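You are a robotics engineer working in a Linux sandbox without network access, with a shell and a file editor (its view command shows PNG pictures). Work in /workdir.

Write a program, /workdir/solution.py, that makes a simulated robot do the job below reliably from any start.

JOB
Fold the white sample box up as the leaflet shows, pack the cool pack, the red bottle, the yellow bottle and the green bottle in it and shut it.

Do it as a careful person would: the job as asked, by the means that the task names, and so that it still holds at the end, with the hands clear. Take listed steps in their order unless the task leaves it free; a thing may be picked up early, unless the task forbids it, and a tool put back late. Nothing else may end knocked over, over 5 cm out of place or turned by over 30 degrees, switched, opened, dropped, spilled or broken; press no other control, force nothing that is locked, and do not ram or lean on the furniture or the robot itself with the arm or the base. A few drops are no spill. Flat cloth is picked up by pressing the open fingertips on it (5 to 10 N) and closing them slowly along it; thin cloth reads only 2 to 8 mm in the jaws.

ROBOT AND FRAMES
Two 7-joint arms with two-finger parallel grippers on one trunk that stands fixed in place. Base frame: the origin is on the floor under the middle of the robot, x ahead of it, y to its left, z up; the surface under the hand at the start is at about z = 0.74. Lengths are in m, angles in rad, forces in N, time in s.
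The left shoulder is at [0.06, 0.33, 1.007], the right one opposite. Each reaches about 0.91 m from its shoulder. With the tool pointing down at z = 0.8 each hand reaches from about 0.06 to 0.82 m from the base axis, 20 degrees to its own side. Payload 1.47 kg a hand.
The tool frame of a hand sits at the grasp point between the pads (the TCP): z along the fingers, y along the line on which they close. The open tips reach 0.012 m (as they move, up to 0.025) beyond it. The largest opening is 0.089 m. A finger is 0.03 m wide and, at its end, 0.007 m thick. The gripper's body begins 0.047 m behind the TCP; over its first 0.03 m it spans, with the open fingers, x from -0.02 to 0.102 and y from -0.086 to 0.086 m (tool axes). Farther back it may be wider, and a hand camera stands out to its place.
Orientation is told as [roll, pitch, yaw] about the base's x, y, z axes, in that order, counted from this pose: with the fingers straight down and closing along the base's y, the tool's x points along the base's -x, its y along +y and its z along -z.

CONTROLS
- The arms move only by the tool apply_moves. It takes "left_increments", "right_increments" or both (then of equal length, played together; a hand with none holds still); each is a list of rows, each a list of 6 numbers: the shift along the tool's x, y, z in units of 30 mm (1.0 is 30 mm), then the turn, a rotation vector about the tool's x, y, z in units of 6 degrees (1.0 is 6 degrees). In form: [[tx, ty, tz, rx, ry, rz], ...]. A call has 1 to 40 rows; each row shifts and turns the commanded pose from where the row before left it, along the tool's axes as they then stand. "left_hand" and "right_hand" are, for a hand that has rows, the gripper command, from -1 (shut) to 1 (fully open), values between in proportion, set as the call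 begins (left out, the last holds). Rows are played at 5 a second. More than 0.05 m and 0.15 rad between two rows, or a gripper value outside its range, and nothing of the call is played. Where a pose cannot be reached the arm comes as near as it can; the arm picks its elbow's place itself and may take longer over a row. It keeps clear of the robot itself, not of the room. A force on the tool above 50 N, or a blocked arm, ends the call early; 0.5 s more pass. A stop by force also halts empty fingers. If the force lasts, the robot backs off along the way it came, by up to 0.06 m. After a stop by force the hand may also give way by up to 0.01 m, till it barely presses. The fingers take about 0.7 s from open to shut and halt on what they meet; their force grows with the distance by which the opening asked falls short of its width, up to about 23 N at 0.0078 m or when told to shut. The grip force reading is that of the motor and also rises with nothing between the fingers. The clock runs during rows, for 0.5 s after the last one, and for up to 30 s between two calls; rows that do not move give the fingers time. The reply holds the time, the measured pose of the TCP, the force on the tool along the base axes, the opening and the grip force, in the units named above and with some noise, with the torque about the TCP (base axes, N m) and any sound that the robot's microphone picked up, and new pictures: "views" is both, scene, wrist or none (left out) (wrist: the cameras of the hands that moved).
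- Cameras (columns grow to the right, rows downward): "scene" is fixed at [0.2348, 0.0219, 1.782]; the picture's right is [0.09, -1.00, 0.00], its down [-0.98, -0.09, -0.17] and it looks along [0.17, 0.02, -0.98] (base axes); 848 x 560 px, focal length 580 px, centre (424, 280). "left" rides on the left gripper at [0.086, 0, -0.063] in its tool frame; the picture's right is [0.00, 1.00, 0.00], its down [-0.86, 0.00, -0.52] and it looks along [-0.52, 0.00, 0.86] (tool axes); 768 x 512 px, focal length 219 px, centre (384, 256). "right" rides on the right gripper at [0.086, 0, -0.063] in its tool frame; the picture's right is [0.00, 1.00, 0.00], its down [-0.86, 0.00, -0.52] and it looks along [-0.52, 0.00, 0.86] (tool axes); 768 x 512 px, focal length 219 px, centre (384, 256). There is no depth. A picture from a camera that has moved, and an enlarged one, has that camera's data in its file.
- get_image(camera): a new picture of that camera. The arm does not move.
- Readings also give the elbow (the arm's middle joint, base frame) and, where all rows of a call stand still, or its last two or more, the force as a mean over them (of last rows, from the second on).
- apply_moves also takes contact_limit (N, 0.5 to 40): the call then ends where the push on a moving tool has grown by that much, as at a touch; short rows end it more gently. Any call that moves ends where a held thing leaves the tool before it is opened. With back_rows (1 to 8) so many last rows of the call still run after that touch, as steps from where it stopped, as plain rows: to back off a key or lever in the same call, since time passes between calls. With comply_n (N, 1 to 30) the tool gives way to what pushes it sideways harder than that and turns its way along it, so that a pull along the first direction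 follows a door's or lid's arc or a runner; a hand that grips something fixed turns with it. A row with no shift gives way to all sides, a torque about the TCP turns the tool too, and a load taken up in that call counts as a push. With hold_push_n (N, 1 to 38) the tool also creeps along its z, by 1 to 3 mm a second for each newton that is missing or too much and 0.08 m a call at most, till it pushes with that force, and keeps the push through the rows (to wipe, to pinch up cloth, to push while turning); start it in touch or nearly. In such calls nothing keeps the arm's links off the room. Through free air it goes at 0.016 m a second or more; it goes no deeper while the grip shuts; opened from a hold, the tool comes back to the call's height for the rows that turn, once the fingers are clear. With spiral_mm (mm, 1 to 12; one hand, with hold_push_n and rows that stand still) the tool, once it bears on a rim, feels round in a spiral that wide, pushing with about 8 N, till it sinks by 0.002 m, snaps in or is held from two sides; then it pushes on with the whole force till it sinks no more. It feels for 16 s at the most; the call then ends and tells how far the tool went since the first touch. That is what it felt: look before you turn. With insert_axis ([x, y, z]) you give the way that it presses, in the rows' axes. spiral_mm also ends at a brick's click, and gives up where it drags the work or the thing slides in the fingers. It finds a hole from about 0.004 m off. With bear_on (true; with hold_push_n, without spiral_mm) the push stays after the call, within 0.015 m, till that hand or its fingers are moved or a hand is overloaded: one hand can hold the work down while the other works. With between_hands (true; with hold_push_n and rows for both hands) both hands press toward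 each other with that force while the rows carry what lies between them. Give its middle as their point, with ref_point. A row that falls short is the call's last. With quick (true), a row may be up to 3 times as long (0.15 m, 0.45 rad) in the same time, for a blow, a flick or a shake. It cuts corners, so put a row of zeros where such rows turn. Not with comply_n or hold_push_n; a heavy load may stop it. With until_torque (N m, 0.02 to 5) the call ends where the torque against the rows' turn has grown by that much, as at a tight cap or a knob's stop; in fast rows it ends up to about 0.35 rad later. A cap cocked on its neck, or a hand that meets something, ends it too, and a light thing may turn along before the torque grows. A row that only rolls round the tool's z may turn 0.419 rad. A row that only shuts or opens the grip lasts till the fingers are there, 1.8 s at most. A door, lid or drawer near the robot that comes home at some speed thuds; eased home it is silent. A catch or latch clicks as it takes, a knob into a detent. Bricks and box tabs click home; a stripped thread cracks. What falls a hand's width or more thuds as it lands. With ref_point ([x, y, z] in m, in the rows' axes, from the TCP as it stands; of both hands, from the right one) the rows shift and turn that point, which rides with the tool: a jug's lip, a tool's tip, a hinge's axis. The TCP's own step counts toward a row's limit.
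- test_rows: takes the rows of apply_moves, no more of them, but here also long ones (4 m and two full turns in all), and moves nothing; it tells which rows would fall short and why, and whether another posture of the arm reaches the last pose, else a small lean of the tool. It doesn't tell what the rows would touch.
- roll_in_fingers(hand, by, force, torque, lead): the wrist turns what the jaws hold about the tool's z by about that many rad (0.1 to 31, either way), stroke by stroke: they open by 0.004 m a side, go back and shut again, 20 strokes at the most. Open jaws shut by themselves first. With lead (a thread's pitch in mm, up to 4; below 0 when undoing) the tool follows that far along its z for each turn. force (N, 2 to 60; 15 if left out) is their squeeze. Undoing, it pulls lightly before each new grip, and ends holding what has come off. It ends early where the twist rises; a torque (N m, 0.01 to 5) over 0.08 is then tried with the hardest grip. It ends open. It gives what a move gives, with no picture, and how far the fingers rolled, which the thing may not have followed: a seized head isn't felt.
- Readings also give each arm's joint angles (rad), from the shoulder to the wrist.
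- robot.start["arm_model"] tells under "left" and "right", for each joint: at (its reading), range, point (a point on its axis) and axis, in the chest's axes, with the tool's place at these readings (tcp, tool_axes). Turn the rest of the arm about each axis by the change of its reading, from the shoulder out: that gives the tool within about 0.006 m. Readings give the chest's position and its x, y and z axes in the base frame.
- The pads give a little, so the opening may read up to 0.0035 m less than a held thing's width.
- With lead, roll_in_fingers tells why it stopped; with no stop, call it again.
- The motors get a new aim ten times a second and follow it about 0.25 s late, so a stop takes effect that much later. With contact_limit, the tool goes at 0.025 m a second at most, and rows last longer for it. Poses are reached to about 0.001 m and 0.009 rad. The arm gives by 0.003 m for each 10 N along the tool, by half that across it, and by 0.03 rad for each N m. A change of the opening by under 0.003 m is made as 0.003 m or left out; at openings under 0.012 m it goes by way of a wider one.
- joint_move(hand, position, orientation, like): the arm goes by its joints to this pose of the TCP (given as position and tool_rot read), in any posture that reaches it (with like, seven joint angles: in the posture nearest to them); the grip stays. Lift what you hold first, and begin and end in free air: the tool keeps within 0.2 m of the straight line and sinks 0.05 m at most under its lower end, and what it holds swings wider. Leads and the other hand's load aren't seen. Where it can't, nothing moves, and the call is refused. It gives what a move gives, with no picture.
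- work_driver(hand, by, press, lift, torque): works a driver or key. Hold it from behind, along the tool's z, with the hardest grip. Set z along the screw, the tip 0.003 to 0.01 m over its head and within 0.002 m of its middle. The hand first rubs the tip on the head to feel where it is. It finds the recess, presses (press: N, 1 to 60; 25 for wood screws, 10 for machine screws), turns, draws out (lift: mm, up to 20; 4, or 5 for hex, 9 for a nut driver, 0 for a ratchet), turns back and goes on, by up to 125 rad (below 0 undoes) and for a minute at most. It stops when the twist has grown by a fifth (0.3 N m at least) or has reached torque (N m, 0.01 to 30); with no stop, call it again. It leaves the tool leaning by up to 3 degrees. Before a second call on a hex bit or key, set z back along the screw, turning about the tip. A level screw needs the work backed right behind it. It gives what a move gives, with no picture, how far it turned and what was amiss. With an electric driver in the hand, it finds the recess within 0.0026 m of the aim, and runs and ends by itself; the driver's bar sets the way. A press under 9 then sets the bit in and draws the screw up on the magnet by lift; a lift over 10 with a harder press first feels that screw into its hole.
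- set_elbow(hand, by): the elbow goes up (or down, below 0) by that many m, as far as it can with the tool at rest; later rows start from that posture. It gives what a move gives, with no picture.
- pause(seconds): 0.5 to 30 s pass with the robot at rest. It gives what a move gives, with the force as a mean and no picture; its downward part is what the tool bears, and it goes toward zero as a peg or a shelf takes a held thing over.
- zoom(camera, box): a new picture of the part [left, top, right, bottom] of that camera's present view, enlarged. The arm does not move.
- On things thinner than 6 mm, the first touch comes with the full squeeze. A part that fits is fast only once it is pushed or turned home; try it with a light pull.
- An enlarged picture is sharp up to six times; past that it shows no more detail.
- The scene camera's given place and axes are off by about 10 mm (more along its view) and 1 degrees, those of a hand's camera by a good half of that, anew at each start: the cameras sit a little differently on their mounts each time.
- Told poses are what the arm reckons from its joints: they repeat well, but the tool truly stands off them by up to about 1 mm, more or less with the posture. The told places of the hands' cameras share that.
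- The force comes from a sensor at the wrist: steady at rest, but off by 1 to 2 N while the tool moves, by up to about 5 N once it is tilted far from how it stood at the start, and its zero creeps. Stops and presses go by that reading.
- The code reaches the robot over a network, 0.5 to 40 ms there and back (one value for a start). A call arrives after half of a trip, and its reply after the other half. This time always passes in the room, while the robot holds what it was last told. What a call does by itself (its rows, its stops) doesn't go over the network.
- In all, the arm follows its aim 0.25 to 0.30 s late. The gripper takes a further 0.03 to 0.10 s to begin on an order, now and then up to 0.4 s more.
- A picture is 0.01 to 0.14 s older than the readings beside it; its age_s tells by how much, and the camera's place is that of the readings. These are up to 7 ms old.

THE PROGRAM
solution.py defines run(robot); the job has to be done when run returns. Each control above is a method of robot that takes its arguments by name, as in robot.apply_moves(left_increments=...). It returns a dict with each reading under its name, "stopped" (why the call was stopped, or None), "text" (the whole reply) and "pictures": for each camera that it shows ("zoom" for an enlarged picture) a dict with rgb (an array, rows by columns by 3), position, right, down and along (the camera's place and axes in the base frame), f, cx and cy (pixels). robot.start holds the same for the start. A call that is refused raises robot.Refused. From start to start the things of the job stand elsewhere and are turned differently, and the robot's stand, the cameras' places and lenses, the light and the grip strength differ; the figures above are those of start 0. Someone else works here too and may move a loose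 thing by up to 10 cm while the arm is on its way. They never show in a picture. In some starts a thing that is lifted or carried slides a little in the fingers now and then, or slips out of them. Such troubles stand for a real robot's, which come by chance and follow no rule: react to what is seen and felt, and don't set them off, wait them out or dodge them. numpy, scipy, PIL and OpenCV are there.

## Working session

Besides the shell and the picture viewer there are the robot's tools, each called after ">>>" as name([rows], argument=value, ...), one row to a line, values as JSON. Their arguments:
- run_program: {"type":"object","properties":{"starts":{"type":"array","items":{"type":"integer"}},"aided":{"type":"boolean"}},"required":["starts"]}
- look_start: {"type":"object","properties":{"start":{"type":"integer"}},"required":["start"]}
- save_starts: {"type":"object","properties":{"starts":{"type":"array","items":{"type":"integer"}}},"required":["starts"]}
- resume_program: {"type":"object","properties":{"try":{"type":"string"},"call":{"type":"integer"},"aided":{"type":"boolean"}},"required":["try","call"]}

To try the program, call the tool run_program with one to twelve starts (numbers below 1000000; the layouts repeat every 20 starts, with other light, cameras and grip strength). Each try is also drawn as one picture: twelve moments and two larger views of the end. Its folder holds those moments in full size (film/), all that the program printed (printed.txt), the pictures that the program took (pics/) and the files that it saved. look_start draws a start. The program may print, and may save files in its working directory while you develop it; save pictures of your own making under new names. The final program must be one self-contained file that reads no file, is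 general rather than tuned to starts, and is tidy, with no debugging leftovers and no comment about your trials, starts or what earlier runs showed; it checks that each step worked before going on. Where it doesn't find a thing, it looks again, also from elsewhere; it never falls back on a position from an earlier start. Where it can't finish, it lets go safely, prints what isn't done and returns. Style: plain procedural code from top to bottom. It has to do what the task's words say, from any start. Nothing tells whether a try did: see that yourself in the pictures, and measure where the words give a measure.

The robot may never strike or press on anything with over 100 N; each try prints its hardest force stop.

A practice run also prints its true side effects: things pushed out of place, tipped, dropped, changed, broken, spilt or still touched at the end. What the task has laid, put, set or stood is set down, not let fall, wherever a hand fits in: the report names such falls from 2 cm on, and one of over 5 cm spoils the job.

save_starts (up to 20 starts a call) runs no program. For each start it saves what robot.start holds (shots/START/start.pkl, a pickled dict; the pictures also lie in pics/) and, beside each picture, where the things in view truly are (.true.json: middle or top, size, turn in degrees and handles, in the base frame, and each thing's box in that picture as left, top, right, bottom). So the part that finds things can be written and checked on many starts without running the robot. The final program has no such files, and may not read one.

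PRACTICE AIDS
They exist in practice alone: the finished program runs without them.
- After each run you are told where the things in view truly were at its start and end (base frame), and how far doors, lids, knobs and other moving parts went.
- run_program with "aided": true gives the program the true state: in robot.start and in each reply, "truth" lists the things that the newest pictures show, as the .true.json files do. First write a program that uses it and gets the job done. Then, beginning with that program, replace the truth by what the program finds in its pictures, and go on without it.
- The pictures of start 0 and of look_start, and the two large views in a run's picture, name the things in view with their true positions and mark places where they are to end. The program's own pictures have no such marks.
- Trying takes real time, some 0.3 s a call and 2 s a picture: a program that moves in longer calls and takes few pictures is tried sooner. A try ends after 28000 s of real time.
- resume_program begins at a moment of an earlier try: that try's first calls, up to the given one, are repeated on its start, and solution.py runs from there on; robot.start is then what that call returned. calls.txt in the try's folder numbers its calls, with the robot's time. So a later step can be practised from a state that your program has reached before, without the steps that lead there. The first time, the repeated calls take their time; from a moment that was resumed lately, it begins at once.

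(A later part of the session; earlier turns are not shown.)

>>> run_program(starts=[2,9,11,12,13,14,15,16,17,18,19], aided=true)

```text
start 2: the program ran to its end; ended at 524 s after 271 calls; force stops 0; side effects: sample cool pack is still touched; picture: runs/065_start2/film.png
truly, at the start (base frame, m): white sample box middle [0.484, 0.243, 0.741], turned -48.0 degrees; cool pack middle [0.544, 0.017, 0.758], turned 109.0 degrees; white sample box inside top [0.485, 0.244, 0.743], turned -48.0 degrees; red bottle middle [0.638, -0.07, 0.763], turned 109.0 degrees; yellow bottle middle [0.581, -0.09, 0.763], turned 109.0 degrees; green bottle middle [0.524, -0.11, 0.763], turned 109.0 degrees; white sample box front wall middle [0.417, 0.182, 0.741], turned to -0.0 degrees (shut 90.0, open 0.0); white sample box wall top middle [0.398, 0.165, 0.741], turned to -0.0 degrees (shut 90.0, open 0.0); white sample box inner wall middle [0.38, 0.149, 0.741], turned to 0.0 degrees (shut 90.0, open 0.0); white sample box left front ear middle [0.336, 0.268, 0.741], turned to -0.0 degrees (shut 90.0, open 0.0); white sample box left side middle [0.404, 0.33, 0.741], turned to 0.0 degrees (shut 90.0, open 0.0); white sample box right front ear middle [0.495, 0.093, 0.741], turned to -0.0 degrees (shut 90.0, open 0.0); white sample board middle [0.563, -0.04, 0.744], turned 109.0 degrees; white sample box back wall middle [0.551, 0.304, 0.741], turned to -0.0 degrees (shut 90.0, open 0.0); white sample box right side middle [0.563, 0.156, 0.741], turned to 0.0 degrees (shut 90.0, open 0.0); white sample box left back ear middle [0.471, 0.391, 0.741], turned to 0.0 degrees (shut 90.0, open 0.0)
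truly, at the end (base frame, m): white sample box middle [0.416, 0.25, 0.741], turned -90.0 degrees; cool pack middle [0.421, 0.296, 0.801], turned 90.0 degrees; white sample box inside top [0.418, 0.25, 0.743], turned -90.0 degrees; red bottle middle [0.638, -0.07, 0.763], turned 109.0 degrees; yellow bottle middle [0.581, -0.09, 0.763], turned 109.0 degrees; green bottle middle [0.524, -0.11, 0.763], turned 109.0 degrees; white sample box left side middle [0.416, 0.347, 0.763], turned to 88.9 degrees (shut 90.0, open 0.0); white sample box left back ear middle [0.482, 0.323, 0.763], turned to 90.1 degrees (shut 90.0, open 0.0); white sample box wall top middle [0.35, 0.25, 0.785], turned to 86.8 degrees (shut 90.0, open 0.0); white sample box inner wall middle [0.354, 0.25, 0.764], turned to 92.2 degrees (shut 90.0, open 0.0); white sample box front wall middle [0.347, 0.25, 0.763], turned to 89.3 degrees (shut 90.0, open 0.0); white sample box back wall middle [0.502, 0.25, 0.756], turned to 40.2 degrees (shut 90.0, open 0.0); white sample box right back ear middle [0.482, 0.178, 0.763], turned to 90.0 degrees (shut 90.0, open 0.0); white sample box left lid wing middle [0.561, 0.352, 0.822], turned to 50.1 degrees (shut 90.0, open 0.0); white sample box right side middle [0.416, 0.154, 0.763], turned to 89.4 degrees (shut 90.0, open 0.0); white sample box lid middle [0.567, 0.25, 0.811], turned to 0.1 degrees (shut 90.0, open 0.0)
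truly, parts that move: white sample box front wall turns from 90 (shut) to 0 (open) degrees: -0 at the start, -0 to 91.7 on the way, 89.3 at the end; white sample box wall top turns from 90 (shut) to 0 (open) degrees: -0 at the start, -0 to 98.1 on the way, 86.8 at the end; white sample box inner wall turns from 90 (shut) to 0 (open) degrees: 0 at the start, 0 to 108.6 on the way, 92.2 at the end; white sample box left front ear turns from 90 (shut) to 0 (open) degrees: -0 at the start, -18.7 to 171.1 on the way, 89.5 at the end; white sample box left side turns from 90 (shut) to 0 (open) degrees: 0 at the start, 0 to 143.4 on the way, 88.9 at the end; white sample box right front ear turns from 90 (shut) to 0 (open) degrees: -0 at the start, -10.3 to 169 on the way, 89.5 at the end; white sample box back wall turns from 90 (shut) to 0 (open) degrees: -0 at the start, -0.8 to 83.5 on the way, 40.2 at the end; white sample box right side turns from 90 (shut) to 0 (open) degrees: 0 at the start, 0 to 139.8 on the way, 89.4 at the end
FAILED in packed 269 <run_path>.Trouble: an arm fell short of where it had to be

start 9: the program ran to its end; ended at 211 s after 119 calls; force stops 1, the hardest at 50 N; side effects: lab box left side is still touched; picture: runs/065_start9/film.png
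truly, at the start (base frame, m): white sample box middle [0.365, 0.367, 0.741], turned -39.0 degrees; cool pack middle [0.432, -0.023, 0.758], turned 73.0 degrees; white sample box inside top [0.367, 0.369, 0.743], turned -39.0 degrees; red bottle middle [0.457, -0.149, 0.763], turned 73.0 degrees; yellow bottle middle [0.4, -0.132, 0.763], turned 73.0 degrees; green bottle middle [0.342, -0.115, 0.763], turned 73.0 degrees; white sample board middle [0.415, -0.081, 0.744], turned 73.0 degrees; white sample box right back ear middle [0.514, 0.363, 0.741], turned to 0.0 degrees (shut 90.0, open 0.0); white sample box back wall middle [0.423, 0.438, 0.741], turned to -0.0 degrees (shut 90.0, open 0.0); white sample box right lid wing middle [0.562, 0.438, 0.741], turned to 0.0 degrees (shut 90.0, open 0.0); white sample box lid middle [0.476, 0.504, 0.741], turned to 0.0 degrees (shut 90.0, open 0.0); white sample box right side middle [0.457, 0.293, 0.741], turned to 0.0 degrees (shut 90.0, open 0.0); white sample box lid flap middle [0.527, 0.567, 0.741], turned to 0.0 degrees (shut 90.0, open 0.0); box leaflet middle [0.785, -0.03, 0.873], turned -89.0 degrees; white sample box left lid wing middle [0.394, 0.574, 0.741], turned to 0.0 degrees (shut 90.0, open 0.0); white sample box left back ear middle [0.331, 0.511, 0.741], turned to 0.0 degrees (shut 90.0, open 0.0)
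truly, at the end (base frame, m): white sample box middle [0.433, 0.261, 0.742], turned -61.0 degrees; cool pack middle [0.432, -0.023, 0.758], turned 73.0 degrees; white sample box inside top [0.435, 0.262, 0.743], turned -61.0 degrees; red bottle middle [0.457, -0.149, 0.763], turned 73.0 degrees; yellow bottle middle [0.4, -0.132, 0.763], turned 73.0 degrees; green bottle middle [0.342, -0.115, 0.763], turned 73.0 degrees; white sample box left side middle [0.387, 0.346, 0.763], turned to 89.7 degrees (shut 90.0, open 0.0); white sample box left back ear middle [0.464, 0.392, 0.763], turned to -6.0 degrees (shut 90.0, open 0.0); white sample box left front ear middle [0.341, 0.29, 0.763], turned to 87.1 degrees (shut 90.0, open 0.0); white sample box right side middle [0.484, 0.169, 0.761], turned to 64.4 degrees (shut 90.0, open 0.0); white sample box right front ear middle [0.414, 0.158, 0.773], turned to 87.4 degrees (shut 90.0, open 0.0); white sample box back wall middle [0.513, 0.305, 0.742], turned to 0.0 degrees (shut 90.0, open 0.0); white sample box front wall middle [0.354, 0.218, 0.742], turned to 0.1 degrees (shut 90.0, open 0.0); white sample box right back ear middle [0.563, 0.212, 0.761], turned to -0.5 degrees (shut 90.0, open 0.0); white sample box wall top middle [0.332, 0.206, 0.742], turned to -0.0 degrees (shut 90.0, open 0.0); white sample box left lid wing middle [0.538, 0.442, 0.742], turned to 0.0 degrees (shut 90.0, open 0.0)
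truly, parts that move: white sample box right back ear turns from 90 (shut) to 0 (open) degrees: 0 at the start, -10.9 to 0 on the way, -0.5 at the end; white sample box back wall turns from 90 (shut) to 0 (open) degrees: -0 at the start, -0 to -0 on the way, 0 at the end; white sample box right lid wing turns from 90 (shut) to 0 (open) degrees: 0 at the start, 0 to 0 on the way, 0 at the end; white sample box lid turns from 90 (shut) to 0 (open) degrees: 0 at the start, 0 to 0 on the way, -0 at the end; white sample box right side turns from 90 (shut) to 0 (open) degrees: 0 at the start, 0 to 140.2 on the way, 64.4 at the end; white sample box lid flap turns from 90 (shut) to 0 (open) degrees: 0 at the start, 0 to 0 on the way, 0 at the end; white sample box left lid wing turns from 90 (shut) to 0 (open) degrees: 0 at the start, 0 to 0 on the way, 0 at the end; white sample box left back ear turns from 90 (shut) to 0 (open) degrees: 0 at the start, -18.6 to 0 on the way, -6 at the end
FAILED in raised 117 <run_path>.Trouble: an arm was stopped: stopped in row 1 (left hand): the force on the tool passed its limit at 50 N (the readings are from after the stop); the commanded pose is now the measured one

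start 11: the program ran to its end; ended at 225 s after 114 calls; force stops 0; side effects: lab box is still touched; picture: runs/065_start11/film.png
truly, at the start (base frame, m): white sample box middle [0.457, 0.276, 0.741], turned 39.0 degrees; cool pack middle [0.375, 0.003, 0.758], turned 177.0 degrees; white sample box inside top [0.456, 0.278, 0.743], turned 39.0 degrees; red bottle middle [0.491, 0.058, 0.763], turned 177.0 degrees; yellow bottle middle [0.488, -0.002, 0.763], turned 177.0 degrees; green bottle middle [0.485, -0.062, 0.763], turned 177.0 degrees; white sample box right back ear middle [0.491, 0.421, 0.741], turned to 0.0 degrees (shut 90.0, open 0.0); white sample box right lid wing middle [0.427, 0.483, 0.741], turned to 0.0 degrees (shut 90.0, open 0.0); white sample box right side middle [0.548, 0.351, 0.741], turned to 0.0 degrees (shut 90.0, open 0.0); white sample box back wall middle [0.4, 0.347, 0.741], turned to -0.0 degrees (shut 90.0, open 0.0); white sample box lid middle [0.345, 0.413, 0.741], turned to -0.0 degrees (shut 90.0, open 0.0); white sample box right front ear middle [0.607, 0.28, 0.741], turned to -0.0 degrees (shut 90.0, open 0.0); white sample box lid flap middle [0.294, 0.475, 0.741], turned to 0.0 degrees (shut 90.0, open 0.0); white sample box front wall middle [0.515, 0.206, 0.741], turned to -0.0 degrees (shut 90.0, open 0.0); white sample board middle [0.435, 0.0, 0.744], turned 177.0 degrees; white sample box left back ear middle [0.309, 0.271, 0.741], turned to 0.0 degrees (shut 90.0, open 0.0)
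truly, at the end (base frame, m): white sample box middle [0.37, 0.282, 0.741], turned -67.0 degrees; cool pack middle [0.375, 0.003, 0.758], turned 177.0 degrees; white sample box inside top [0.372, 0.283, 0.743], turned -67.0 degrees; red bottle middle [0.491, 0.058, 0.763], turned 177.0 degrees; yellow bottle middle [0.488, -0.002, 0.763], turned 177.0 degrees; green bottle middle [0.485, -0.062, 0.763], turned 177.0 degrees; white sample box left front ear middle [0.245, 0.342, 0.762], turned to -1.5 degrees (shut 90.0, open 0.0); white sample box right side middle [0.41, 0.187, 0.762], turned to 72.8 degrees (shut 90.0, open 0.0); white sample box back wall middle [0.454, 0.317, 0.741], turned to 0.0 degrees (shut 90.0, open 0.0); white sample box right back ear middle [0.493, 0.222, 0.762], turned to -1.3 degrees (shut 90.0, open 0.0); white sample box left side middle [0.33, 0.377, 0.762], turned to 73.0 degrees (shut 90.0, open 0.0); white sample box front wall middle [0.286, 0.247, 0.742], turned to 0.0 degrees (shut 90.0, open 0.0); white sample box right front ear middle [0.325, 0.151, 0.762], turned to -1.4 degrees (shut 90.0, open 0.0); white sample box wall top middle [0.263, 0.237, 0.742], turned to -0.0 degrees (shut 90.0, open 0.0); white sample box inner wall middle [0.241, 0.228, 0.742], turned to -0.0 degrees (shut 90.0, open 0.0); white sample box left back ear middle [0.413, 0.412, 0.762], turned to -1.5 degrees (shut 90.0, open 0.0)
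truly, parts that move: white sample box right back ear turns from 90 (shut) to 0 (open) degrees: 0 at the start, -13 to 0 on the way, -1.3 at the end; white sample box right lid wing turns from 90 (shut) to 0 (open) degrees: 0 at the start, 0 to 0 on the way, 0 at the end; white sample box right side turns from 90 (shut) to 0 (open) degrees: 0 at the start, 0 to 141.1 on the way, 72.8 at the end; white sample box back wall turns from 90 (shut) to 0 (open) degrees: -0 at the start, -0 to -0 on the way, 0 at the end; white sample box lid turns from 90 (shut) to 0 (open) degrees: -0 at the start, -0 to -0 on the way, -0 at the end; white sample box right front ear turns from 90 (shut) to 0 (open) degrees: -0 at the start, -13 to -0 on the way, -1.4 at the end; white sample box lid flap turns from 90 (shut) to 0 (open) degrees: 0 at the start, 0 to 0 on the way, 0 at the end; white sample box front wall turns from 90 (shut) to 0 (open) degrees: -0 at the start, -0 to -0 on the way, 0 at the end
FAILED in le 112 <run_path>.Trouble: an arm fell short of where it had to be

start 12: the program ran to its end; ended at 555 s after 283 calls; force stops 0; side effects: sample cool pack is still touched; picture: runs/065_start12/film.png
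truly, at the start (base frame, m): white sample box middle [0.602, 0.259, 0.741], turned -110.0 degrees; cool pack middle [0.492, -0.124, 0.758], turned -77.0 degrees; white sample box inside top [0.604, 0.258, 0.743], turned -110.0 degrees; red bottle middle [0.408, -0.026, 0.763], turned -77.0 degrees; yellow bottle middle [0.467, -0.013, 0.763], turned -77.0 degrees; green bottle middle [0.525, 0.0, 0.763], turned -77.0 degrees; white sample board middle [0.479, -0.065, 0.744], turned -77.0 degrees; white sample box right front ear middle [0.474, 0.18, 0.741], turned to -0.0 degrees (shut 90.0, open 0.0); white sample box inner wall middle [0.471, 0.307, 0.741], turned to 0.0 degrees (shut 90.0, open 0.0); white sample box wall top middle [0.494, 0.299, 0.741], turned to -0.0 degrees (shut 90.0, open 0.0); white sample box front wall middle [0.517, 0.29, 0.741], turned to -0.0 degrees (shut 90.0, open 0.0); white sample box right side middle [0.561, 0.148, 0.741], turned to 0.0 degrees (shut 90.0, open 0.0); white sample box left front ear middle [0.556, 0.402, 0.741], turned to -0.0 degrees (shut 90.0, open 0.0); white sample box right back ear middle [0.646, 0.117, 0.741], turned to 0.0 degrees (shut 90.0, open 0.0); white sample box left side middle [0.643, 0.37, 0.741], turned to 0.0 degrees (shut 90.0, open 0.0); white sample box back wall middle [0.687, 0.228, 0.741], turned to -0.0 degrees (shut 90.0, open 0.0)
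truly, at the end (base frame, m): white sample box middle [0.452, 0.231, 0.741], turned -92.0 degrees; cool pack middle [0.455, 0.275, 0.802], turned -92.0 degrees; red bottle middle [0.408, -0.026, 0.763], turned -77.0 degrees; yellow bottle middle [0.467, -0.013, 0.763], turned -77.0 degrees; green bottle middle [0.525, 0.0, 0.763], turned -77.0 degrees; white sample box left side middle [0.455, 0.327, 0.763], turned to 88.8 degrees (shut 90.0, open 0.0); white sample box wall top middle [0.386, 0.233, 0.785], turned to 85.6 degrees (shut 90.0, open 0.0); white sample box left back ear middle [0.52, 0.3, 0.763], turned to 90.2 degrees (shut 90.0, open 0.0); white sample box inner wall middle [0.389, 0.233, 0.764], turned to 93.4 degrees (shut 90.0, open 0.0); white sample box front wall middle [0.382, 0.233, 0.763], turned to 89.3 degrees (shut 90.0, open 0.0); white sample box back wall middle [0.537, 0.227, 0.756], turned to 40.7 degrees (shut 90.0, open 0.0); white sample box right back ear middle [0.514, 0.156, 0.763], turned to 90.1 degrees (shut 90.0, open 0.0); white sample box right side middle [0.448, 0.134, 0.763], turned to 89.4 degrees (shut 90.0, open 0.0); white sample box left lid wing middle [0.6, 0.327, 0.822], turned to 49.1 degrees (shut 90.0, open 0.0); white sample box lid middle [0.602, 0.225, 0.812], turned to 0.2 degrees (shut 90.0, open 0.0); white sample box right lid wing middle [0.592, 0.123, 0.823], turned to 51.1 degrees (shut 90.0, open 0.0)
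truly, parts that move: white sample box right front ear turns from 90 (shut) to 0 (open) degrees: -0 at the start, -9.3 to 167.8 on the way, 89.5 at the end; white sample box inner wall turns from 90 (shut) to 0 (open) degrees: 0 at the start, 0 to 108.9 on the way, 93.4 at the end; white sample box wall top turns from 90 (shut) to 0 (open) degrees: -0 at the start, -0 to 97.7 on the way, 85.6 at the end; white sample box front wall turns from 90 (shut) to 0 (open) degrees: -0 at the start, -0.1 to 91.7 on the way, 89.3 at the end; white sample box right side turns from 90 (shut) to 0 (open) degrees: 0 at the start, 0 to 139.4 on the way, 89.4 at the end; white sample box left front ear turns from 90 (shut) to 0 (open) degrees: -0 at the start, -13.5 to 169.1 on the way, 89.5 at the end; white sample box right back ear turns from 90 (shut) to 0 (open) degrees: 0 at the start, -9.3 to 172 on the way, 90.1 at the end; white sample box left side turns from 90 (shut) to 0 (open) degrees: 0 at the start, 0 to 141.3 on the way, 88.8 at the end
FAILED in packed 281 <run_path>.Trouble: an arm fell short of where it had to be

start 13: the program ran to its end; ended at 700 s after 364 calls; force stops 0; side effects: none; picture: runs/065_start13/film.png
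truly, at the start (base frame, m): white sample box middle [0.38, 0.171, 0.741], turned -113.0 degrees; cool pack middle [0.46, -0.122, 0.758], turned 43.0 degrees; white sample box inside top [0.382, 0.171, 0.743], turned -113.0 degrees; red bottle middle [0.417, -0.243, 0.763], turned 43.0 degrees; yellow bottle middle [0.376, -0.199, 0.763], turned 43.0 degrees; green bottle middle [0.336, -0.155, 0.763], turned 43.0 degrees; white sample board middle [0.416, -0.163, 0.744], turned 43.0 degrees; white sample box back wall middle [0.464, 0.136, 0.741], turned to -0.0 degrees (shut 90.0, open 0.0); white sample box left back ear middle [0.509, 0.246, 0.741], turned to 0.0 degrees (shut 90.0, open 0.0); white sample box lid middle [0.543, 0.104, 0.741], turned to 0.0 degrees (shut 90.0, open 0.0); white sample box left side middle [0.426, 0.28, 0.741], turned to 0.0 degrees (shut 90.0, open 0.0); white sample box right back ear middle [0.418, 0.028, 0.741], turned to 0.0 degrees (shut 90.0, open 0.0); white sample box right side middle [0.335, 0.062, 0.741], turned to 0.0 degrees (shut 90.0, open 0.0); white sample box front wall middle [0.297, 0.206, 0.741], turned to -0.0 degrees (shut 90.0, open 0.0); white sample box left lid wing middle [0.587, 0.202, 0.741], turned to 0.0 degrees (shut 90.0, open 0.0); white sample box right lid wing middle [0.504, 0.003, 0.741], turned to 0.0 degrees (shut 90.0, open 0.0)
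truly, at the end (base frame, m): white sample box inside top [0.419, 0.225, 0.743], turned -94.0 degrees; white sample box right lid wing middle [0.415, 0.132, 0.769], turned to 87.3 degrees (shut 90.0, open 0.0); white sample box left lid wing middle [0.427, 0.317, 0.769], turned to 87.2 degrees (shut 90.0, open 0.0); white sample box right side middle [0.41, 0.128, 0.763], turned to 89.4 degrees (shut 90.0, open 0.0); white sample box left side middle [0.423, 0.321, 0.763], turned to 89.0 degrees (shut 90.0, open 0.0); white sample box lid middle [0.424, 0.224, 0.785], turned to 92.2 degrees (shut 90.0, open 0.0); white sample box back wall middle [0.487, 0.22, 0.763], turned to 86.9 degrees (shut 90.0, open 0.0); white sample box wall top middle [0.351, 0.229, 0.785], turned to 87.6 degrees (shut 90.0, open 0.0); white sample box lid flap middle [0.359, 0.229, 0.769], turned to 87.0 degrees (shut 90.0, open 0.0); white sample box inner wall middle [0.355, 0.229, 0.764], turned to 91.4 degrees (shut 90.0, open 0.0); white sample box front wall middle [0.348, 0.229, 0.763], turned to 89.3 degrees (shut 90.0, open 0.0); white sample board middle [0.416, -0.163, 0.744], turned 43.0 degrees; blue work t-shirt middle [0.605, 0.718, 0.784], its own corners (two of the hem, then the upper outer ends) [[0.699, 0.727, 0.745], [0.594, 0.699, 0.742], [0.685, 0.847, 0.752], [0.674, 0.658, 0.741]], the middle of its top edge [0.494, 0.75, 0.745], 12% lying open
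truly, parts that move: white sample box back wall turns from 90 (shut) to 0 (open) degrees: -0 at the start, -0.1 to 90.6 on the way, 86.9 at the end; white sample box left back ear turns from 90 (shut) to 0 (open) degrees: 0 at the start, -22.8 to 172 on the way, 89.3 at the end; white sample box lid turns from 90 (shut) to 0 (open) degrees: 0 at the start, 0 to 92.2 on the way, 92.2 at the end; white sample box left side turns from 90 (shut) to 0 (open) degrees: 0 at the start, 0 to 145.1 on the way, 89 at the end; white sample box right back ear turns from 90 (shut) to 0 (open) degrees: 0 at the start, -12.4 to 172 on the way, 89.3 at the end; white sample box right side turns from 90 (shut) to 0 (open) degrees: 0 at the start, 0 to 140.9 on the way, 89.4 at the end; white sample box front wall turns from 90 (shut) to 0 (open) degrees: -0 at the start, -0 to 91.7 on the way, 89.3 at the end; white sample box left lid wing turns from 90 (shut) to 0 (open) degrees: 0 at the start, -0.3 to 105.9 on the way, 87.2 at the end

start 14: the program ran to its end; ended at 728 s after 393 calls; force stops 0; side effects: none; picture: runs/065_start14/film.png
truly, at the start (base frame, m): white sample box middle [0.476, 0.152, 0.741], turned 84.0 degrees; cool pack middle [0.425, -0.122, 0.758], turned 6.0 degrees; white sample box inside top [0.474, 0.153, 0.743], turned 84.0 degrees; red bottle middle [0.318, -0.194, 0.763], turned 6.0 degrees; yellow bottle middle [0.312, -0.134, 0.763], turned 6.0 degrees; green bottle middle [0.305, -0.074, 0.763], turned 6.0 degrees; white sample box right side middle [0.489, 0.27, 0.741], turned to 0.0 degrees (shut 90.0, open 0.0); white sample box right back ear middle [0.4, 0.28, 0.741], turned to 0.0 degrees (shut 90.0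, open 0.0); white sample box back wall middle [0.386, 0.163, 0.741], turned to -0.0 degrees (shut 90.0, open 0.0); white sample board middle [0.365, -0.128, 0.744], turned 6.0 degrees; white sample box right front ear middle [0.582, 0.259, 0.741], turned to -0.0 degrees (shut 90.0, open 0.0); white sample box front wall middle [0.566, 0.142, 0.741], turned to -0.0 degrees (shut 90.0, open 0.0); white sample box right lid wing middle [0.31, 0.28, 0.741], turned to 0.0 degrees (shut 90.0, open 0.0); white sample box lid middle [0.301, 0.172, 0.741], turned to 0.0 degrees (shut 90.0, open 0.0); white sample box wall top middle [0.591, 0.139, 0.741], turned to -0.0 degrees (shut 90.0, open 0.0); white sample box inner wall middle [0.615, 0.137, 0.741], turned to 0.0 degrees (shut 90.0, open 0.0)
truly, at the end (base frame, m): white sample box inside top [0.408, 0.223, 0.743], turned -93.0 degrees; white sample box left lid wing middle [0.415, 0.316, 0.769], turned to 87.2 degrees (shut 90.0, open 0.0); white sample box right lid wing middle [0.405, 0.131, 0.769], turned to 87.3 degrees (shut 90.0, open 0.0); white sample box left side middle [0.411, 0.32, 0.763], turned to 88.9 degrees (shut 90.0, open 0.0); white sample box right side middle [0.401, 0.127, 0.763], turned to 89.4 degrees (shut 90.0, open 0.0); white sample box lid middle [0.413, 0.223, 0.785], turned to 92.2 degrees (shut 90.0, open 0.0); white sample box wall top middle [0.34, 0.227, 0.785], turned to 86.8 degrees (shut 90.0, open 0.0); white sample box back wall middle [0.476, 0.22, 0.763], turned to 86.9 degrees (shut 90.0, open 0.0); white sample box lid flap middle [0.348, 0.227, 0.769], turned to 87.1 degrees (shut 90.0, open 0.0); white sample box inner wall middle [0.344, 0.227, 0.764], turned to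 92.2 degrees (shut 90.0, open 0.0); white sample box front wall middle [0.337, 0.227, 0.763], turned to 89.3 degrees (shut 90.0, open 0.0); white sample board middle [0.365, -0.128, 0.744], turned 6.0 degrees; blue work t-shirt middle [0.605, 0.718, 0.784], its own corners (two of the hem, then the upper outer ends) [[0.699, 0.727, 0.745], [0.594, 0.699, 0.742], [0.685, 0.847, 0.752], [0.674, 0.658, 0.741]], the middle of its top edge [0.494, 0.75, 0.745], 12% lying open
truly, parts that move: white sample box right side turns from 90 (shut) to 0 (open) degrees: 0 at the start, 0 to 140.1 on the way, 89.4 at the end; white sample box right back ear turns from 90 (shut) to 0 (open) degrees: 0 at the start, -10.7 to 172 on the way, 89.3 at the end; white sample box back wall turns from 90 (shut) to 0 (open) degrees: -0 at the start, -0.4 to 90.1 on the way, 86.9 at the end; white sample box right front ear turns from 90 (shut) to 0 (open) degrees: -0 at the start, -10.7 to 167.1 on the way, 89.5 at the end; white sample box front wall turns from 90 (shut) to 0 (open) degrees: -0 at the start, -0 to 91.7 on the way, 89.3 at the end; white sample box right lid wing turns from 90 (shut) to 0 (open) degrees: 0 at the start, -0.2 to 104.7 on the way, 87.3 at the end; white sample box lid turns from 90 (shut) to 0 (open) degrees: 0 at the start, 0 to 92.2 on the way, 92.2 at the end; white sample box wall top turns from 90 (shut) to 0 (open) degrees: -0 at the start, -0 to 97.6 on the way, 86.8 at the end

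start 15: the program ran to its end; ended at 732 s after 380 calls; force stops 0; side effects: none; picture: runs/065_start15/film.png
truly, at the start (base frame, m): white sample box middle [0.571, 0.177, 0.741], turned 20.0 degrees; cool pack middle [0.581, -0.122, 0.758], turned 49.0 degrees; white sample box inside top [0.571, 0.178, 0.743], turned 20.0 degrees; red bottle middle [0.551, -0.247, 0.763], turned 49.0 degrees; yellow bottle middle [0.506, -0.207, 0.763], turned 49.0 degrees; green bottle middle [0.461, -0.168, 0.763], turned 49.0 degrees; white sample board middle [0.541, -0.167, 0.744], turned 49.0 degrees; white sample box left side middle [0.461, 0.136, 0.741], turned to 0.0 degrees (shut 90.0, open 0.0); white sample box left back ear middle [0.43, 0.22, 0.741], turned to 0.0 degrees (shut 90.0, open 0.0); white sample box left front ear middle [0.493, 0.049, 0.741], turned to -0.0 degrees (shut 90.0, open 0.0); white sample box left lid wing middle [0.408, 0.307, 0.741], turned to 0.0 degrees (shut 90.0, open 0.0); white sample box back wall middle [0.54, 0.262, 0.741], turned to -0.0 degrees (shut 90.0, open 0.0); white sample box front wall middle [0.603, 0.092, 0.741], turned to -0.0 degrees (shut 90.0, open 0.0); white sample box lid middle [0.51, 0.342, 0.741], turned to 0.0 degrees (shut 90.0, open 0.0); white sample box wall top middle [0.612, 0.068, 0.741], turned to -0.0 degrees (shut 90.0, open 0.0); white sample box inner wall middle [0.62, 0.046, 0.741], turned to 0.0 degrees (shut 90.0, open 0.0)
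truly, at the end (base frame, m): white sample box inside top [0.416, 0.228, 0.743], turned -93.0 degrees; white sample box right lid wing middle [0.415, 0.135, 0.769], turned to 87.4 degrees (shut 90.0, open 0.0); white sample box left lid wing middle [0.423, 0.321, 0.769], turned to 87.3 degrees (shut 90.0, open 0.0); white sample box right side middle [0.41, 0.132, 0.763], turned to 89.6 degrees (shut 90.0, open 0.0); white sample box left side middle [0.419, 0.325, 0.763], turned to 89.0 degrees (shut 90.0, open 0.0); white sample box lid middle [0.422, 0.228, 0.785], turned to 92.7 degrees (shut 90.0, open 0.0); white sample box left front ear middle [0.352, 0.301, 0.763], turned to 89.5 degrees (shut 90.0, open 0.0); white sample box wall top middle [0.349, 0.231, 0.785], turned to 87.1 degrees (shut 90.0, open 0.0); white sample box back wall middle [0.485, 0.225, 0.763], turned to 87.0 degrees (shut 90.0, open 0.0); white sample box lid flap middle [0.357, 0.231, 0.768], turned to 86.6 degrees (shut 90.0, open 0.0); white sample box inner wall middle [0.352, 0.231, 0.764], turned to 91.9 degrees (shut 90.0, open 0.0); white sample box front wall middle [0.345, 0.232, 0.763], turned to 89.3 degrees (shut 90.0, open 0.0); white sample board middle [0.541, -0.167, 0.744], turned 49.0 degrees
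truly, parts that move: white sample box left side turns from 90 (shut) to 0 (open) degrees: 0 at the start, 0 to 143.6 on the way, 89 at the end; white sample box left back ear turns from 90 (shut) to 0 (open) degrees: 0 at the start, -19.2 to 172 on the way, 89.4 at the end; white sample box left front ear turns from 90 (shut) to 0 (open) degrees: -0 at the start, -19.3 to 170.9 on the way, 89.5 at the end; white sample box left lid wing turns from 90 (shut) to 0 (open) degrees: 0 at the start, -0.3 to 105.1 on the way, 87.3 at the end; white sample box back wall turns from 90 (shut) to 0 (open) degrees: -0 at the start, -0.3 to 90.6 on the way, 87 at the end; white sample box front wall turns from 90 (shut) to 0 (open) degrees: -0 at the start, -0 to 91.7 on the way, 89.3 at the end; white sample box lid turns from 90 (shut) to 0 (open) degrees: 0 at the start, 0 to 92.7 on the way, 92.7 at the end; white sample box wall top turns from 90 (shut) to 0 (open) degrees: -0 at the start, -0 to 97.8 on the way, 87.1 at the end

start 16: the program ran to its end; ended at 733 s after 369 calls; force stops 0; side effects: lab box lid is still touched; picture: runs/065_start16/film.png
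truly, at the start (base frame, m): white sample box middle [0.554, 0.208, 0.741], turned -11.0 degrees; cool pack middle [0.429, -0.19, 0.758], turned -136.0 degrees; white sample box inside top [0.554, 0.21, 0.743], turned -11.0 degrees; red bottle middle [0.47, -0.068, 0.763], turned -136.0 degrees; yellow bottle middle [0.512, -0.111, 0.763], turned -136.0 degrees; green bottle middle [0.553, -0.155, 0.763], turned -136.0 degrees; white sample board middle [0.473, -0.148, 0.744], turned -136.0 degrees; white sample box left side middle [0.438, 0.232, 0.741], turned to 0.0 degrees (shut 90.0, open 0.0); white sample box left front ear middle [0.42, 0.141, 0.741], turned to -0.0 degrees (shut 90.0, open 0.0); white sample box left back ear middle [0.456, 0.32, 0.741], turned to 0.0 degrees (shut 90.0, open 0.0); box leaflet middle [0.864, -0.092, 0.873], turned -90.0 degrees; white sample box front wall middle [0.536, 0.119, 0.741], turned to -0.0 degrees (shut 90.0, open 0.0); white sample box back wall middle [0.572, 0.297, 0.741], turned to -0.0 degrees (shut 90.0, open 0.0); white sample box wall top middle [0.531, 0.095, 0.741], turned to -0.0 degrees (shut 90.0, open 0.0); white sample box left lid wing middle [0.484, 0.405, 0.741], turned to 0.0 degrees (shut 90.0, open 0.0); white sample box inner wall middle [0.526, 0.071, 0.741], turned to 0.0 degrees (shut 90.0, open 0.0)
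truly, at the end (base frame, m): white sample box lid middle [0.434, 0.222, 0.808], turned to 67.5 degrees (shut 90.0, open 0.0); white sample box back wall middle [0.494, 0.218, 0.763], turned to 90.6 degrees (shut 90.0, open 0.0); white sample box left back ear middle [0.495, 0.29, 0.763], turned to 90.1 degrees (shut 90.0, open 0.0); white sample box right lid wing middle [0.419, 0.13, 0.795], turned to 87.0 degrees (shut 90.0, open 0.0); white sample box left lid wing middle [0.432, 0.315, 0.795], turned to 86.6 degrees (shut 90.0, open 0.0); white sample box lid flap middle [0.36, 0.227, 0.823], turned to 54.4 degrees (shut 90.0, open 0.0); white sample box right side middle [0.419, 0.126, 0.763], turned to 89.4 degrees (shut 90.0, open 0.0); white sample box left side middle [0.431, 0.319, 0.763], turned to 88.9 degrees (shut 90.0, open 0.0); white sample board middle [0.473, -0.148, 0.744], turned -136.0 degrees
truly, parts that move: white sample box left side turns from 90 (shut) to 0 (open) degrees: 0 at the start, 0 to 142.9 on the way, 88.9 at the end; white sample box left front ear turns from 90 (shut) to 0 (open) degrees: -0 at the start, -17.5 to 169.1 on the way, 89.5 at the end; white sample box left back ear turns from 90 (shut) to 0 (open) degrees: 0 at the start, -17.5 to 172 on the way, 90.1 at the end; white sample box front wall turns from 90 (shut) to 0 (open) degrees: -0 at the start, -0 to 91.7 on the way, 89.3 at the end; white sample box back wall turns from 90 (shut) to 0 (open) degrees: -0 at the start, -0.4 to 90.6 on the way, 90.6 at the end; white sample box wall top turns from 90 (shut) to 0 (open) degrees: -0 at the start, -0 to 96.8 on the way, 86.2 at the end; white sample box left lid wing turns from 90 (shut) to 0 (open) degrees: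 0 at the start, -1.6 to 103.1 on the way, 86.6 at the end; white sample box inner wall turns from 90 (shut) to 0 (open) degrees: 0 at the start, 0 to 101.1 on the way, 92.8 at the end
FAILED in shut 367 <run_path>.Trouble: an arm fell short of where it had to be

start 17: the program ran to its end; ended at 531 s after 280 calls; force stops 0; side effects: sample raw is still touched; picture: runs/065_start17/film.png
truly, at the start (base frame, m): white sample box middle [0.502, 0.218, 0.741], turned -125.0 degrees; cool pack middle [0.529, -0.137, 0.758], turned 82.0 degrees; white sample box inside top [0.503, 0.217, 0.743], turned -125.0 degrees; red bottle middle [0.572, -0.258, 0.763], turned 82.0 degrees; yellow bottle middle [0.513, -0.249, 0.763], turned 82.0 degrees; green bottle middle [0.453, -0.24, 0.763], turned 82.0 degrees; white sample box right side middle [0.435, 0.121, 0.741], turned to 0.0 degrees (shut 90.0, open 0.0); white sample box right back ear middle [0.509, 0.07, 0.741], turned to 0.0 degrees (shut 90.0, open 0.0); white sample box right front ear middle [0.358, 0.174, 0.741], turned to -0.0 degrees (shut 90.0, open 0.0); white sample box back wall middle [0.577, 0.167, 0.741], turned to -0.0 degrees (shut 90.0, open 0.0); white sample board middle [0.52, -0.196, 0.744], turned 82.0 degrees; white sample box front wall middle [0.427, 0.27, 0.741], turned to -0.0 degrees (shut 90.0, open 0.0); white sample box right lid wing middle [0.588, 0.028, 0.741], turned to 0.0 degrees (shut 90.0, open 0.0); white sample box wall top middle [0.407, 0.284, 0.741], turned to -0.0 degrees (shut 90.0, open 0.0); white sample box lid middle [0.647, 0.118, 0.741], turned to 0.0 degrees (shut 90.0, open 0.0); white sample box inner wall middle [0.387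, 0.298, 0.741], turned to 0.0 degrees (shut 90.0, open 0.0)
truly, at the end (base frame, m): white sample box middle [0.434, 0.405, 0.741], turned -93.0 degrees; cool pack middle [0.44, 0.457, 0.753], turned 87.0 degrees; white sample box inside top [0.436, 0.405, 0.743], turned -93.0 degrees; red bottle middle [0.429, 0.291, 0.794], turned 177.0 degrees; yellow bottle middle [0.513, -0.249, 0.763], turned 82.0 degrees; green bottle middle [0.453, -0.24, 0.763], turned 82.0 degrees; white sample box right side middle [0.429, 0.308, 0.763], turned to 89.0 degrees (shut 90.0, open 0.0); white sample box right back ear middle [0.496, 0.33, 0.763], turned to 90.0 degrees (shut 90.0, open 0.0); white sample box wall top middle [0.368, 0.409, 0.785], turned to 85.3 degrees (shut 90.0, open 0.0); white sample box inner wall middle [0.372, 0.408, 0.764], turned to 93.7 degrees (shut 90.0, open 0.0); white sample box front wall middle [0.365, 0.409, 0.763], turned to 89.3 degrees (shut 90.0, open 0.0); white sample box right lid wing middle [0.573, 0.296, 0.822], turned to 50.4 degrees (shut 90.0, open 0.0); white sample box back wall middle [0.519, 0.401, 0.756], turned to 40.5 degrees (shut 90.0, open 0.0); white sample box left side middle [0.439, 0.502, 0.763], turned to 88.8 degrees (shut 90.0, open 0.0); white sample box left front ear middle [0.372, 0.478, 0.764], turned to 89.5 degrees (shut 90.0, open 0.0); white sample box left back ear middle [0.503, 0.474, 0.763], turned to 90.1 degrees (shut 90.0, open 0.0)
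truly, parts that move: white sample box right side turns from 90 (shut) to 0 (open) degrees: 0 at the start, 0 to 140.8 on the way, 89 at the end; white sample box right back ear turns from 90 (shut) to 0 (open) degrees: 0 at the start, -12.4 to 172 on the way, 90 at the end; white sample box right front ear turns from 90 (shut) to 0 (open) degrees: -0 at the start, -12.4 to 167.2 on the way, 89.5 at the end; white sample box back wall turns from 90 (shut) to 0 (open) degrees: -0 at the start, -0.8 to 83.2 on the way, 40.5 at the end; white sample box front wall turns from 90 (shut) to 0 (open) degrees: -0 at the start, -0 to 91.7 on the way, 89.3 at the end; white sample box right lid wing turns from 90 (shut) to 0 (open) degrees: 0 at the start, 0 to 104.4 on the way, 50.4 at the end; white sample box wall top turns from 90 (shut) to 0 (open) degrees: -0 at the start, -0 to 97.8 on the way, 85.3 at the end; white sample box lid turns from 90 (shut) to 0 (open) degrees: 0 at the start, 0 to 11.1 on the way, 0.2 at the end
FAILED in packed 278 <run_path>.Trouble: an arm fell short of where it had to be

start 18: the program ran to its end; ended at 489 s after 257 calls; force stops 0; side effects: sample cool pack is still touched; picture: runs/065_start18/film.png
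truly, at the start (base frame, m): white sample box middle [0.363, 0.334, 0.741], turned -66.0 degrees; cool pack middle [0.506, -0.062, 0.758], turned -34.0 degrees; white sample box inside top [0.365, 0.335, 0.743], turned -66.0 degrees; red bottle middle [0.379, -0.049, 0.763], turned -34.0 degrees; yellow bottle middle [0.412, 0.001, 0.763], turned -34.0 degrees; green bottle middle [0.446, 0.051, 0.763], turned -34.0 degrees; white sample board middle [0.457, -0.029, 0.744], turned -34.0 degrees; white sample box left back ear middle [0.398, 0.478, 0.741], turned to 0.0 degrees (shut 90.0, open 0.0); white sample box left lid wing middle [0.484, 0.505, 0.741], turned to 0.0 degrees (shut 90.0, open 0.0); white sample box back wall middle [0.446, 0.371, 0.741], turned to -0.0 degrees (shut 90.0, open 0.0); white sample box lid middle [0.525, 0.405, 0.741], turned to 0.0 degrees (shut 90.0, open 0.0); white sample box left side middle [0.316, 0.443, 0.741], turned to 0.0 degrees (shut 90.0, open 0.0); white sample box right front ear middle [0.325, 0.189, 0.741], turned to -0.0 degrees (shut 90.0, open 0.0); white sample box right side middle [0.41, 0.226, 0.741], turned to 0.0 degrees (shut 90.0, open 0.0); box leaflet middle [0.78, 0.051, 0.873], turned -103.0 degrees; white sample box lid flap middle [0.599, 0.437, 0.741], turned to 0.0 degrees (shut 90.0, open 0.0)
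truly, at the end (base frame, m): white sample box middle [0.396, 0.263, 0.741], turned -94.0 degrees; cool pack middle [0.4, 0.307, 0.803], turned -94.0 degrees; white sample box inside top [0.398, 0.263, 0.743], turned -94.0 degrees; red bottle middle [0.379, -0.049, 0.763], turned -34.0 degrees; yellow bottle middle [0.412, 0.001, 0.763], turned -34.0 degrees; green bottle middle [0.446, 0.051, 0.763], turned -34.0 degrees; white sample box left side middle [0.402, 0.36, 0.763], turned to 88.7 degrees (shut 90.0, open 0.0); white sample box wall top middle [0.33, 0.267, 0.785], turned to 82.9 degrees (shut 90.0, open 0.0); white sample box left back ear middle [0.466, 0.331, 0.763], turned to 89.8 degrees (shut 90.0, open 0.0); white sample box inner wall middle [0.334, 0.267, 0.764], turned to 96.1 degrees (shut 90.0, open 0.0); white sample box front wall middle [0.327, 0.267, 0.763], turned to 89.4 degrees (shut 90.0, open 0.0); white sample box back wall middle [0.482, 0.258, 0.755], turned to 39.0 degrees (shut 90.0, open 0.0); white sample box right back ear middle [0.457, 0.187, 0.763], turned to 90.0 degrees (shut 90.0, open 0.0); white sample box right side middle [0.39, 0.167, 0.763], turned to 89.8 degrees (shut 90.0, open 0.0); white sample box left lid wing middle [0.549, 0.356, 0.82], turned to 49.8 degrees (shut 90.0, open 0.0); white sample box lid middle [0.548, 0.253, 0.809], turned to 0.1 degrees (shut 90.0, open 0.0)
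truly, parts that move: white sample box left back ear turns from 90 (shut) to 0 (open) degrees: 0 at the start, -18.7 to 172 on the way, 89.8 at the end; white sample box left lid wing turns from 90 (shut) to 0 (open) degrees: 0 at the start, -0.9 to 104.6 on the way, 49.8 at the end; white sample box back wall turns from 90 (shut) to 0 (open) degrees: -0 at the start, -0.8 to 83.7 on the way, 39 at the end; white sample box lid turns from 90 (shut) to 0 (open) degrees: 0 at the start, 0 to 11.2 on the way, 0.1 at the end; white sample box left side turns from 90 (shut) to 0 (open) degrees: 0 at the start, 0 to 143.5 on the way, 88.7 at the end; white sample box right front ear turns from 90 (shut) to 0 (open) degrees: -0 at the start, -11.1 to 170.7 on the way, 89.5 at the end; white sample box right side turns from 90 (shut) to 0 (open) degrees: 0 at the start, 0 to 140 on the way, 89.8 at the end; white sample box lid flap turns from 90 (shut) to 0 (open) degrees: 0 at the start, 0 to 107.5 on the way, 54.4 at the end
FAILED in packed 255 <run_path>.Trouble: an arm fell short of where it had to be

start 19: the program ran to its end; ended at 242 s after 133 calls; force stops 1, the hardest at 50 N; side effects: lab box left side is still touched; picture: runs/065_start19/film.png
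truly, at the start (base frame, m): white sample box middle [0.584, 0.316, 0.741], turned -55.0 degrees; cool pack middle [0.669, -0.091, 0.758], turned 2.0 degrees; white sample box inside top [0.585, 0.317, 0.743], turned -55.0 degrees; red bottle middle [0.558, -0.155, 0.763], turned 2.0 degrees; yellow bottle middle [0.556, -0.095, 0.763], turned 2.0 degrees; green bottle middle [0.554, -0.035, 0.763], turned 2.0 degrees; white sample board middle [0.609, -0.093, 0.744], turned 2.0 degrees; white sample box inner wall middle [0.468, 0.236, 0.741], turned to 0.0 degrees (shut 90.0, open 0.0); white sample box left front ear middle [0.44, 0.36, 0.741], turned to -0.0 degrees (shut 90.0, open 0.0); white sample box wall top middle [0.489, 0.25, 0.741], turned to -0.0 degrees (shut 90.0, open 0.0); white sample box front wall middle [0.509, 0.265, 0.741], turned to -0.0 degrees (shut 90.0, open 0.0); white sample box left side middle [0.516, 0.413, 0.741], turned to 0.0 degrees (shut 90.0, open 0.0); white sample box right front ear middle [0.575, 0.166, 0.741], turned to -0.0 degrees (shut 90.0, open 0.0); white sample box right side middle [0.651, 0.219, 0.741], turned to 0.0 degrees (shut 90.0, open 0.0); white sample box left back ear middle [0.59, 0.464, 0.741], turned to 0.0 degrees (shut 90.0, open 0.0)
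truly, at the end (base frame, m): white sample box middle [0.478, 0.221, 0.741], turned -59.0 degrees; cool pack middle [0.669, -0.091, 0.758], turned 2.0 degrees; white sample box inside top [0.48, 0.222, 0.743], turned -59.0 degrees; red bottle middle [0.558, -0.155, 0.763], turned 2.0 degrees; yellow bottle middle [0.556, -0.095, 0.763], turned 2.0 degrees; green bottle middle [0.554, -0.035, 0.763], turned 2.0 degrees; white sample box left side middle [0.428, 0.304, 0.763], turned to 89.9 degrees (shut 90.0, open 0.0); white sample box left back ear middle [0.504, 0.352, 0.763], turned to -3.7 degrees (shut 90.0, open 0.0); white sample box left front ear middle [0.385, 0.246, 0.763], turned to 87.4 degrees (shut 90.0, open 0.0); white sample box right side middle [0.533, 0.13, 0.761], turned to 63.1 degrees (shut 90.0, open 0.0); white sample box right front ear middle [0.463, 0.116, 0.773], turned to 86.4 degrees (shut 90.0, open 0.0); white sample box back wall middle [0.556, 0.268, 0.741], turned to 0.0 degrees (shut 90.0, open 0.0); white sample box front wall middle [0.4, 0.174, 0.742], turned to 0.0 degrees (shut 90.0, open 0.0); white sample box right back ear middle [0.61, 0.177, 0.76], turned to -0.8 degrees (shut 90.0, open 0.0); white sample box wall top middle [0.379, 0.161, 0.742], turned to 0.0 degrees (shut 90.0, open 0.0); white sample box left lid wing middle [0.575, 0.406, 0.742], turned to 0.0 degrees (shut 90.0, open 0.0)
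truly, parts that move: white sample box inner wall turns from 90 (shut) to 0 (open) degrees: 0 at the start, 0 to 0 on the way, -0 at the end; white sample box left front ear turns from 90 (shut) to 0 (open) degrees: -0 at the start, -16.1 to 168.2 on the way, 87.4 at the end; white sample box wall top turns from 90 (shut) to 0 (open) degrees: -0 at the start, -0 to -0 on the way, 0 at the end; white sample box front wall turns from 90 (shut) to 0 (open) degrees: -0 at the start, -0 to -0 on the way, 0 at the end; white sample box left side turns from 90 (shut) to 0 (open) degrees: 0 at the start, 0 to 142.3 on the way, 89.9 at the end; white sample box right front ear turns from 90 (shut) to 0 (open) degrees: -0 at the start, -7.9 to 167.6 on the way, 86.4 at the end; white sample box right side turns from 90 (shut) to 0 (open) degrees: 0 at the start, 0 to 138.7 on the way, 63.1 at the end; white sample box left back ear turns from 90 (shut) to 0 (open) degrees: 0 at the start, -16.1 to 0 on the way, -3.7 at the end
FAILED in raised 131 <run_path>.Trouble: an arm was stopped: stopped in row 1 (left hand): the force on the tool passed its limit at 50 N (the readings are from after the stop); the commanded pose is now the measured one
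```

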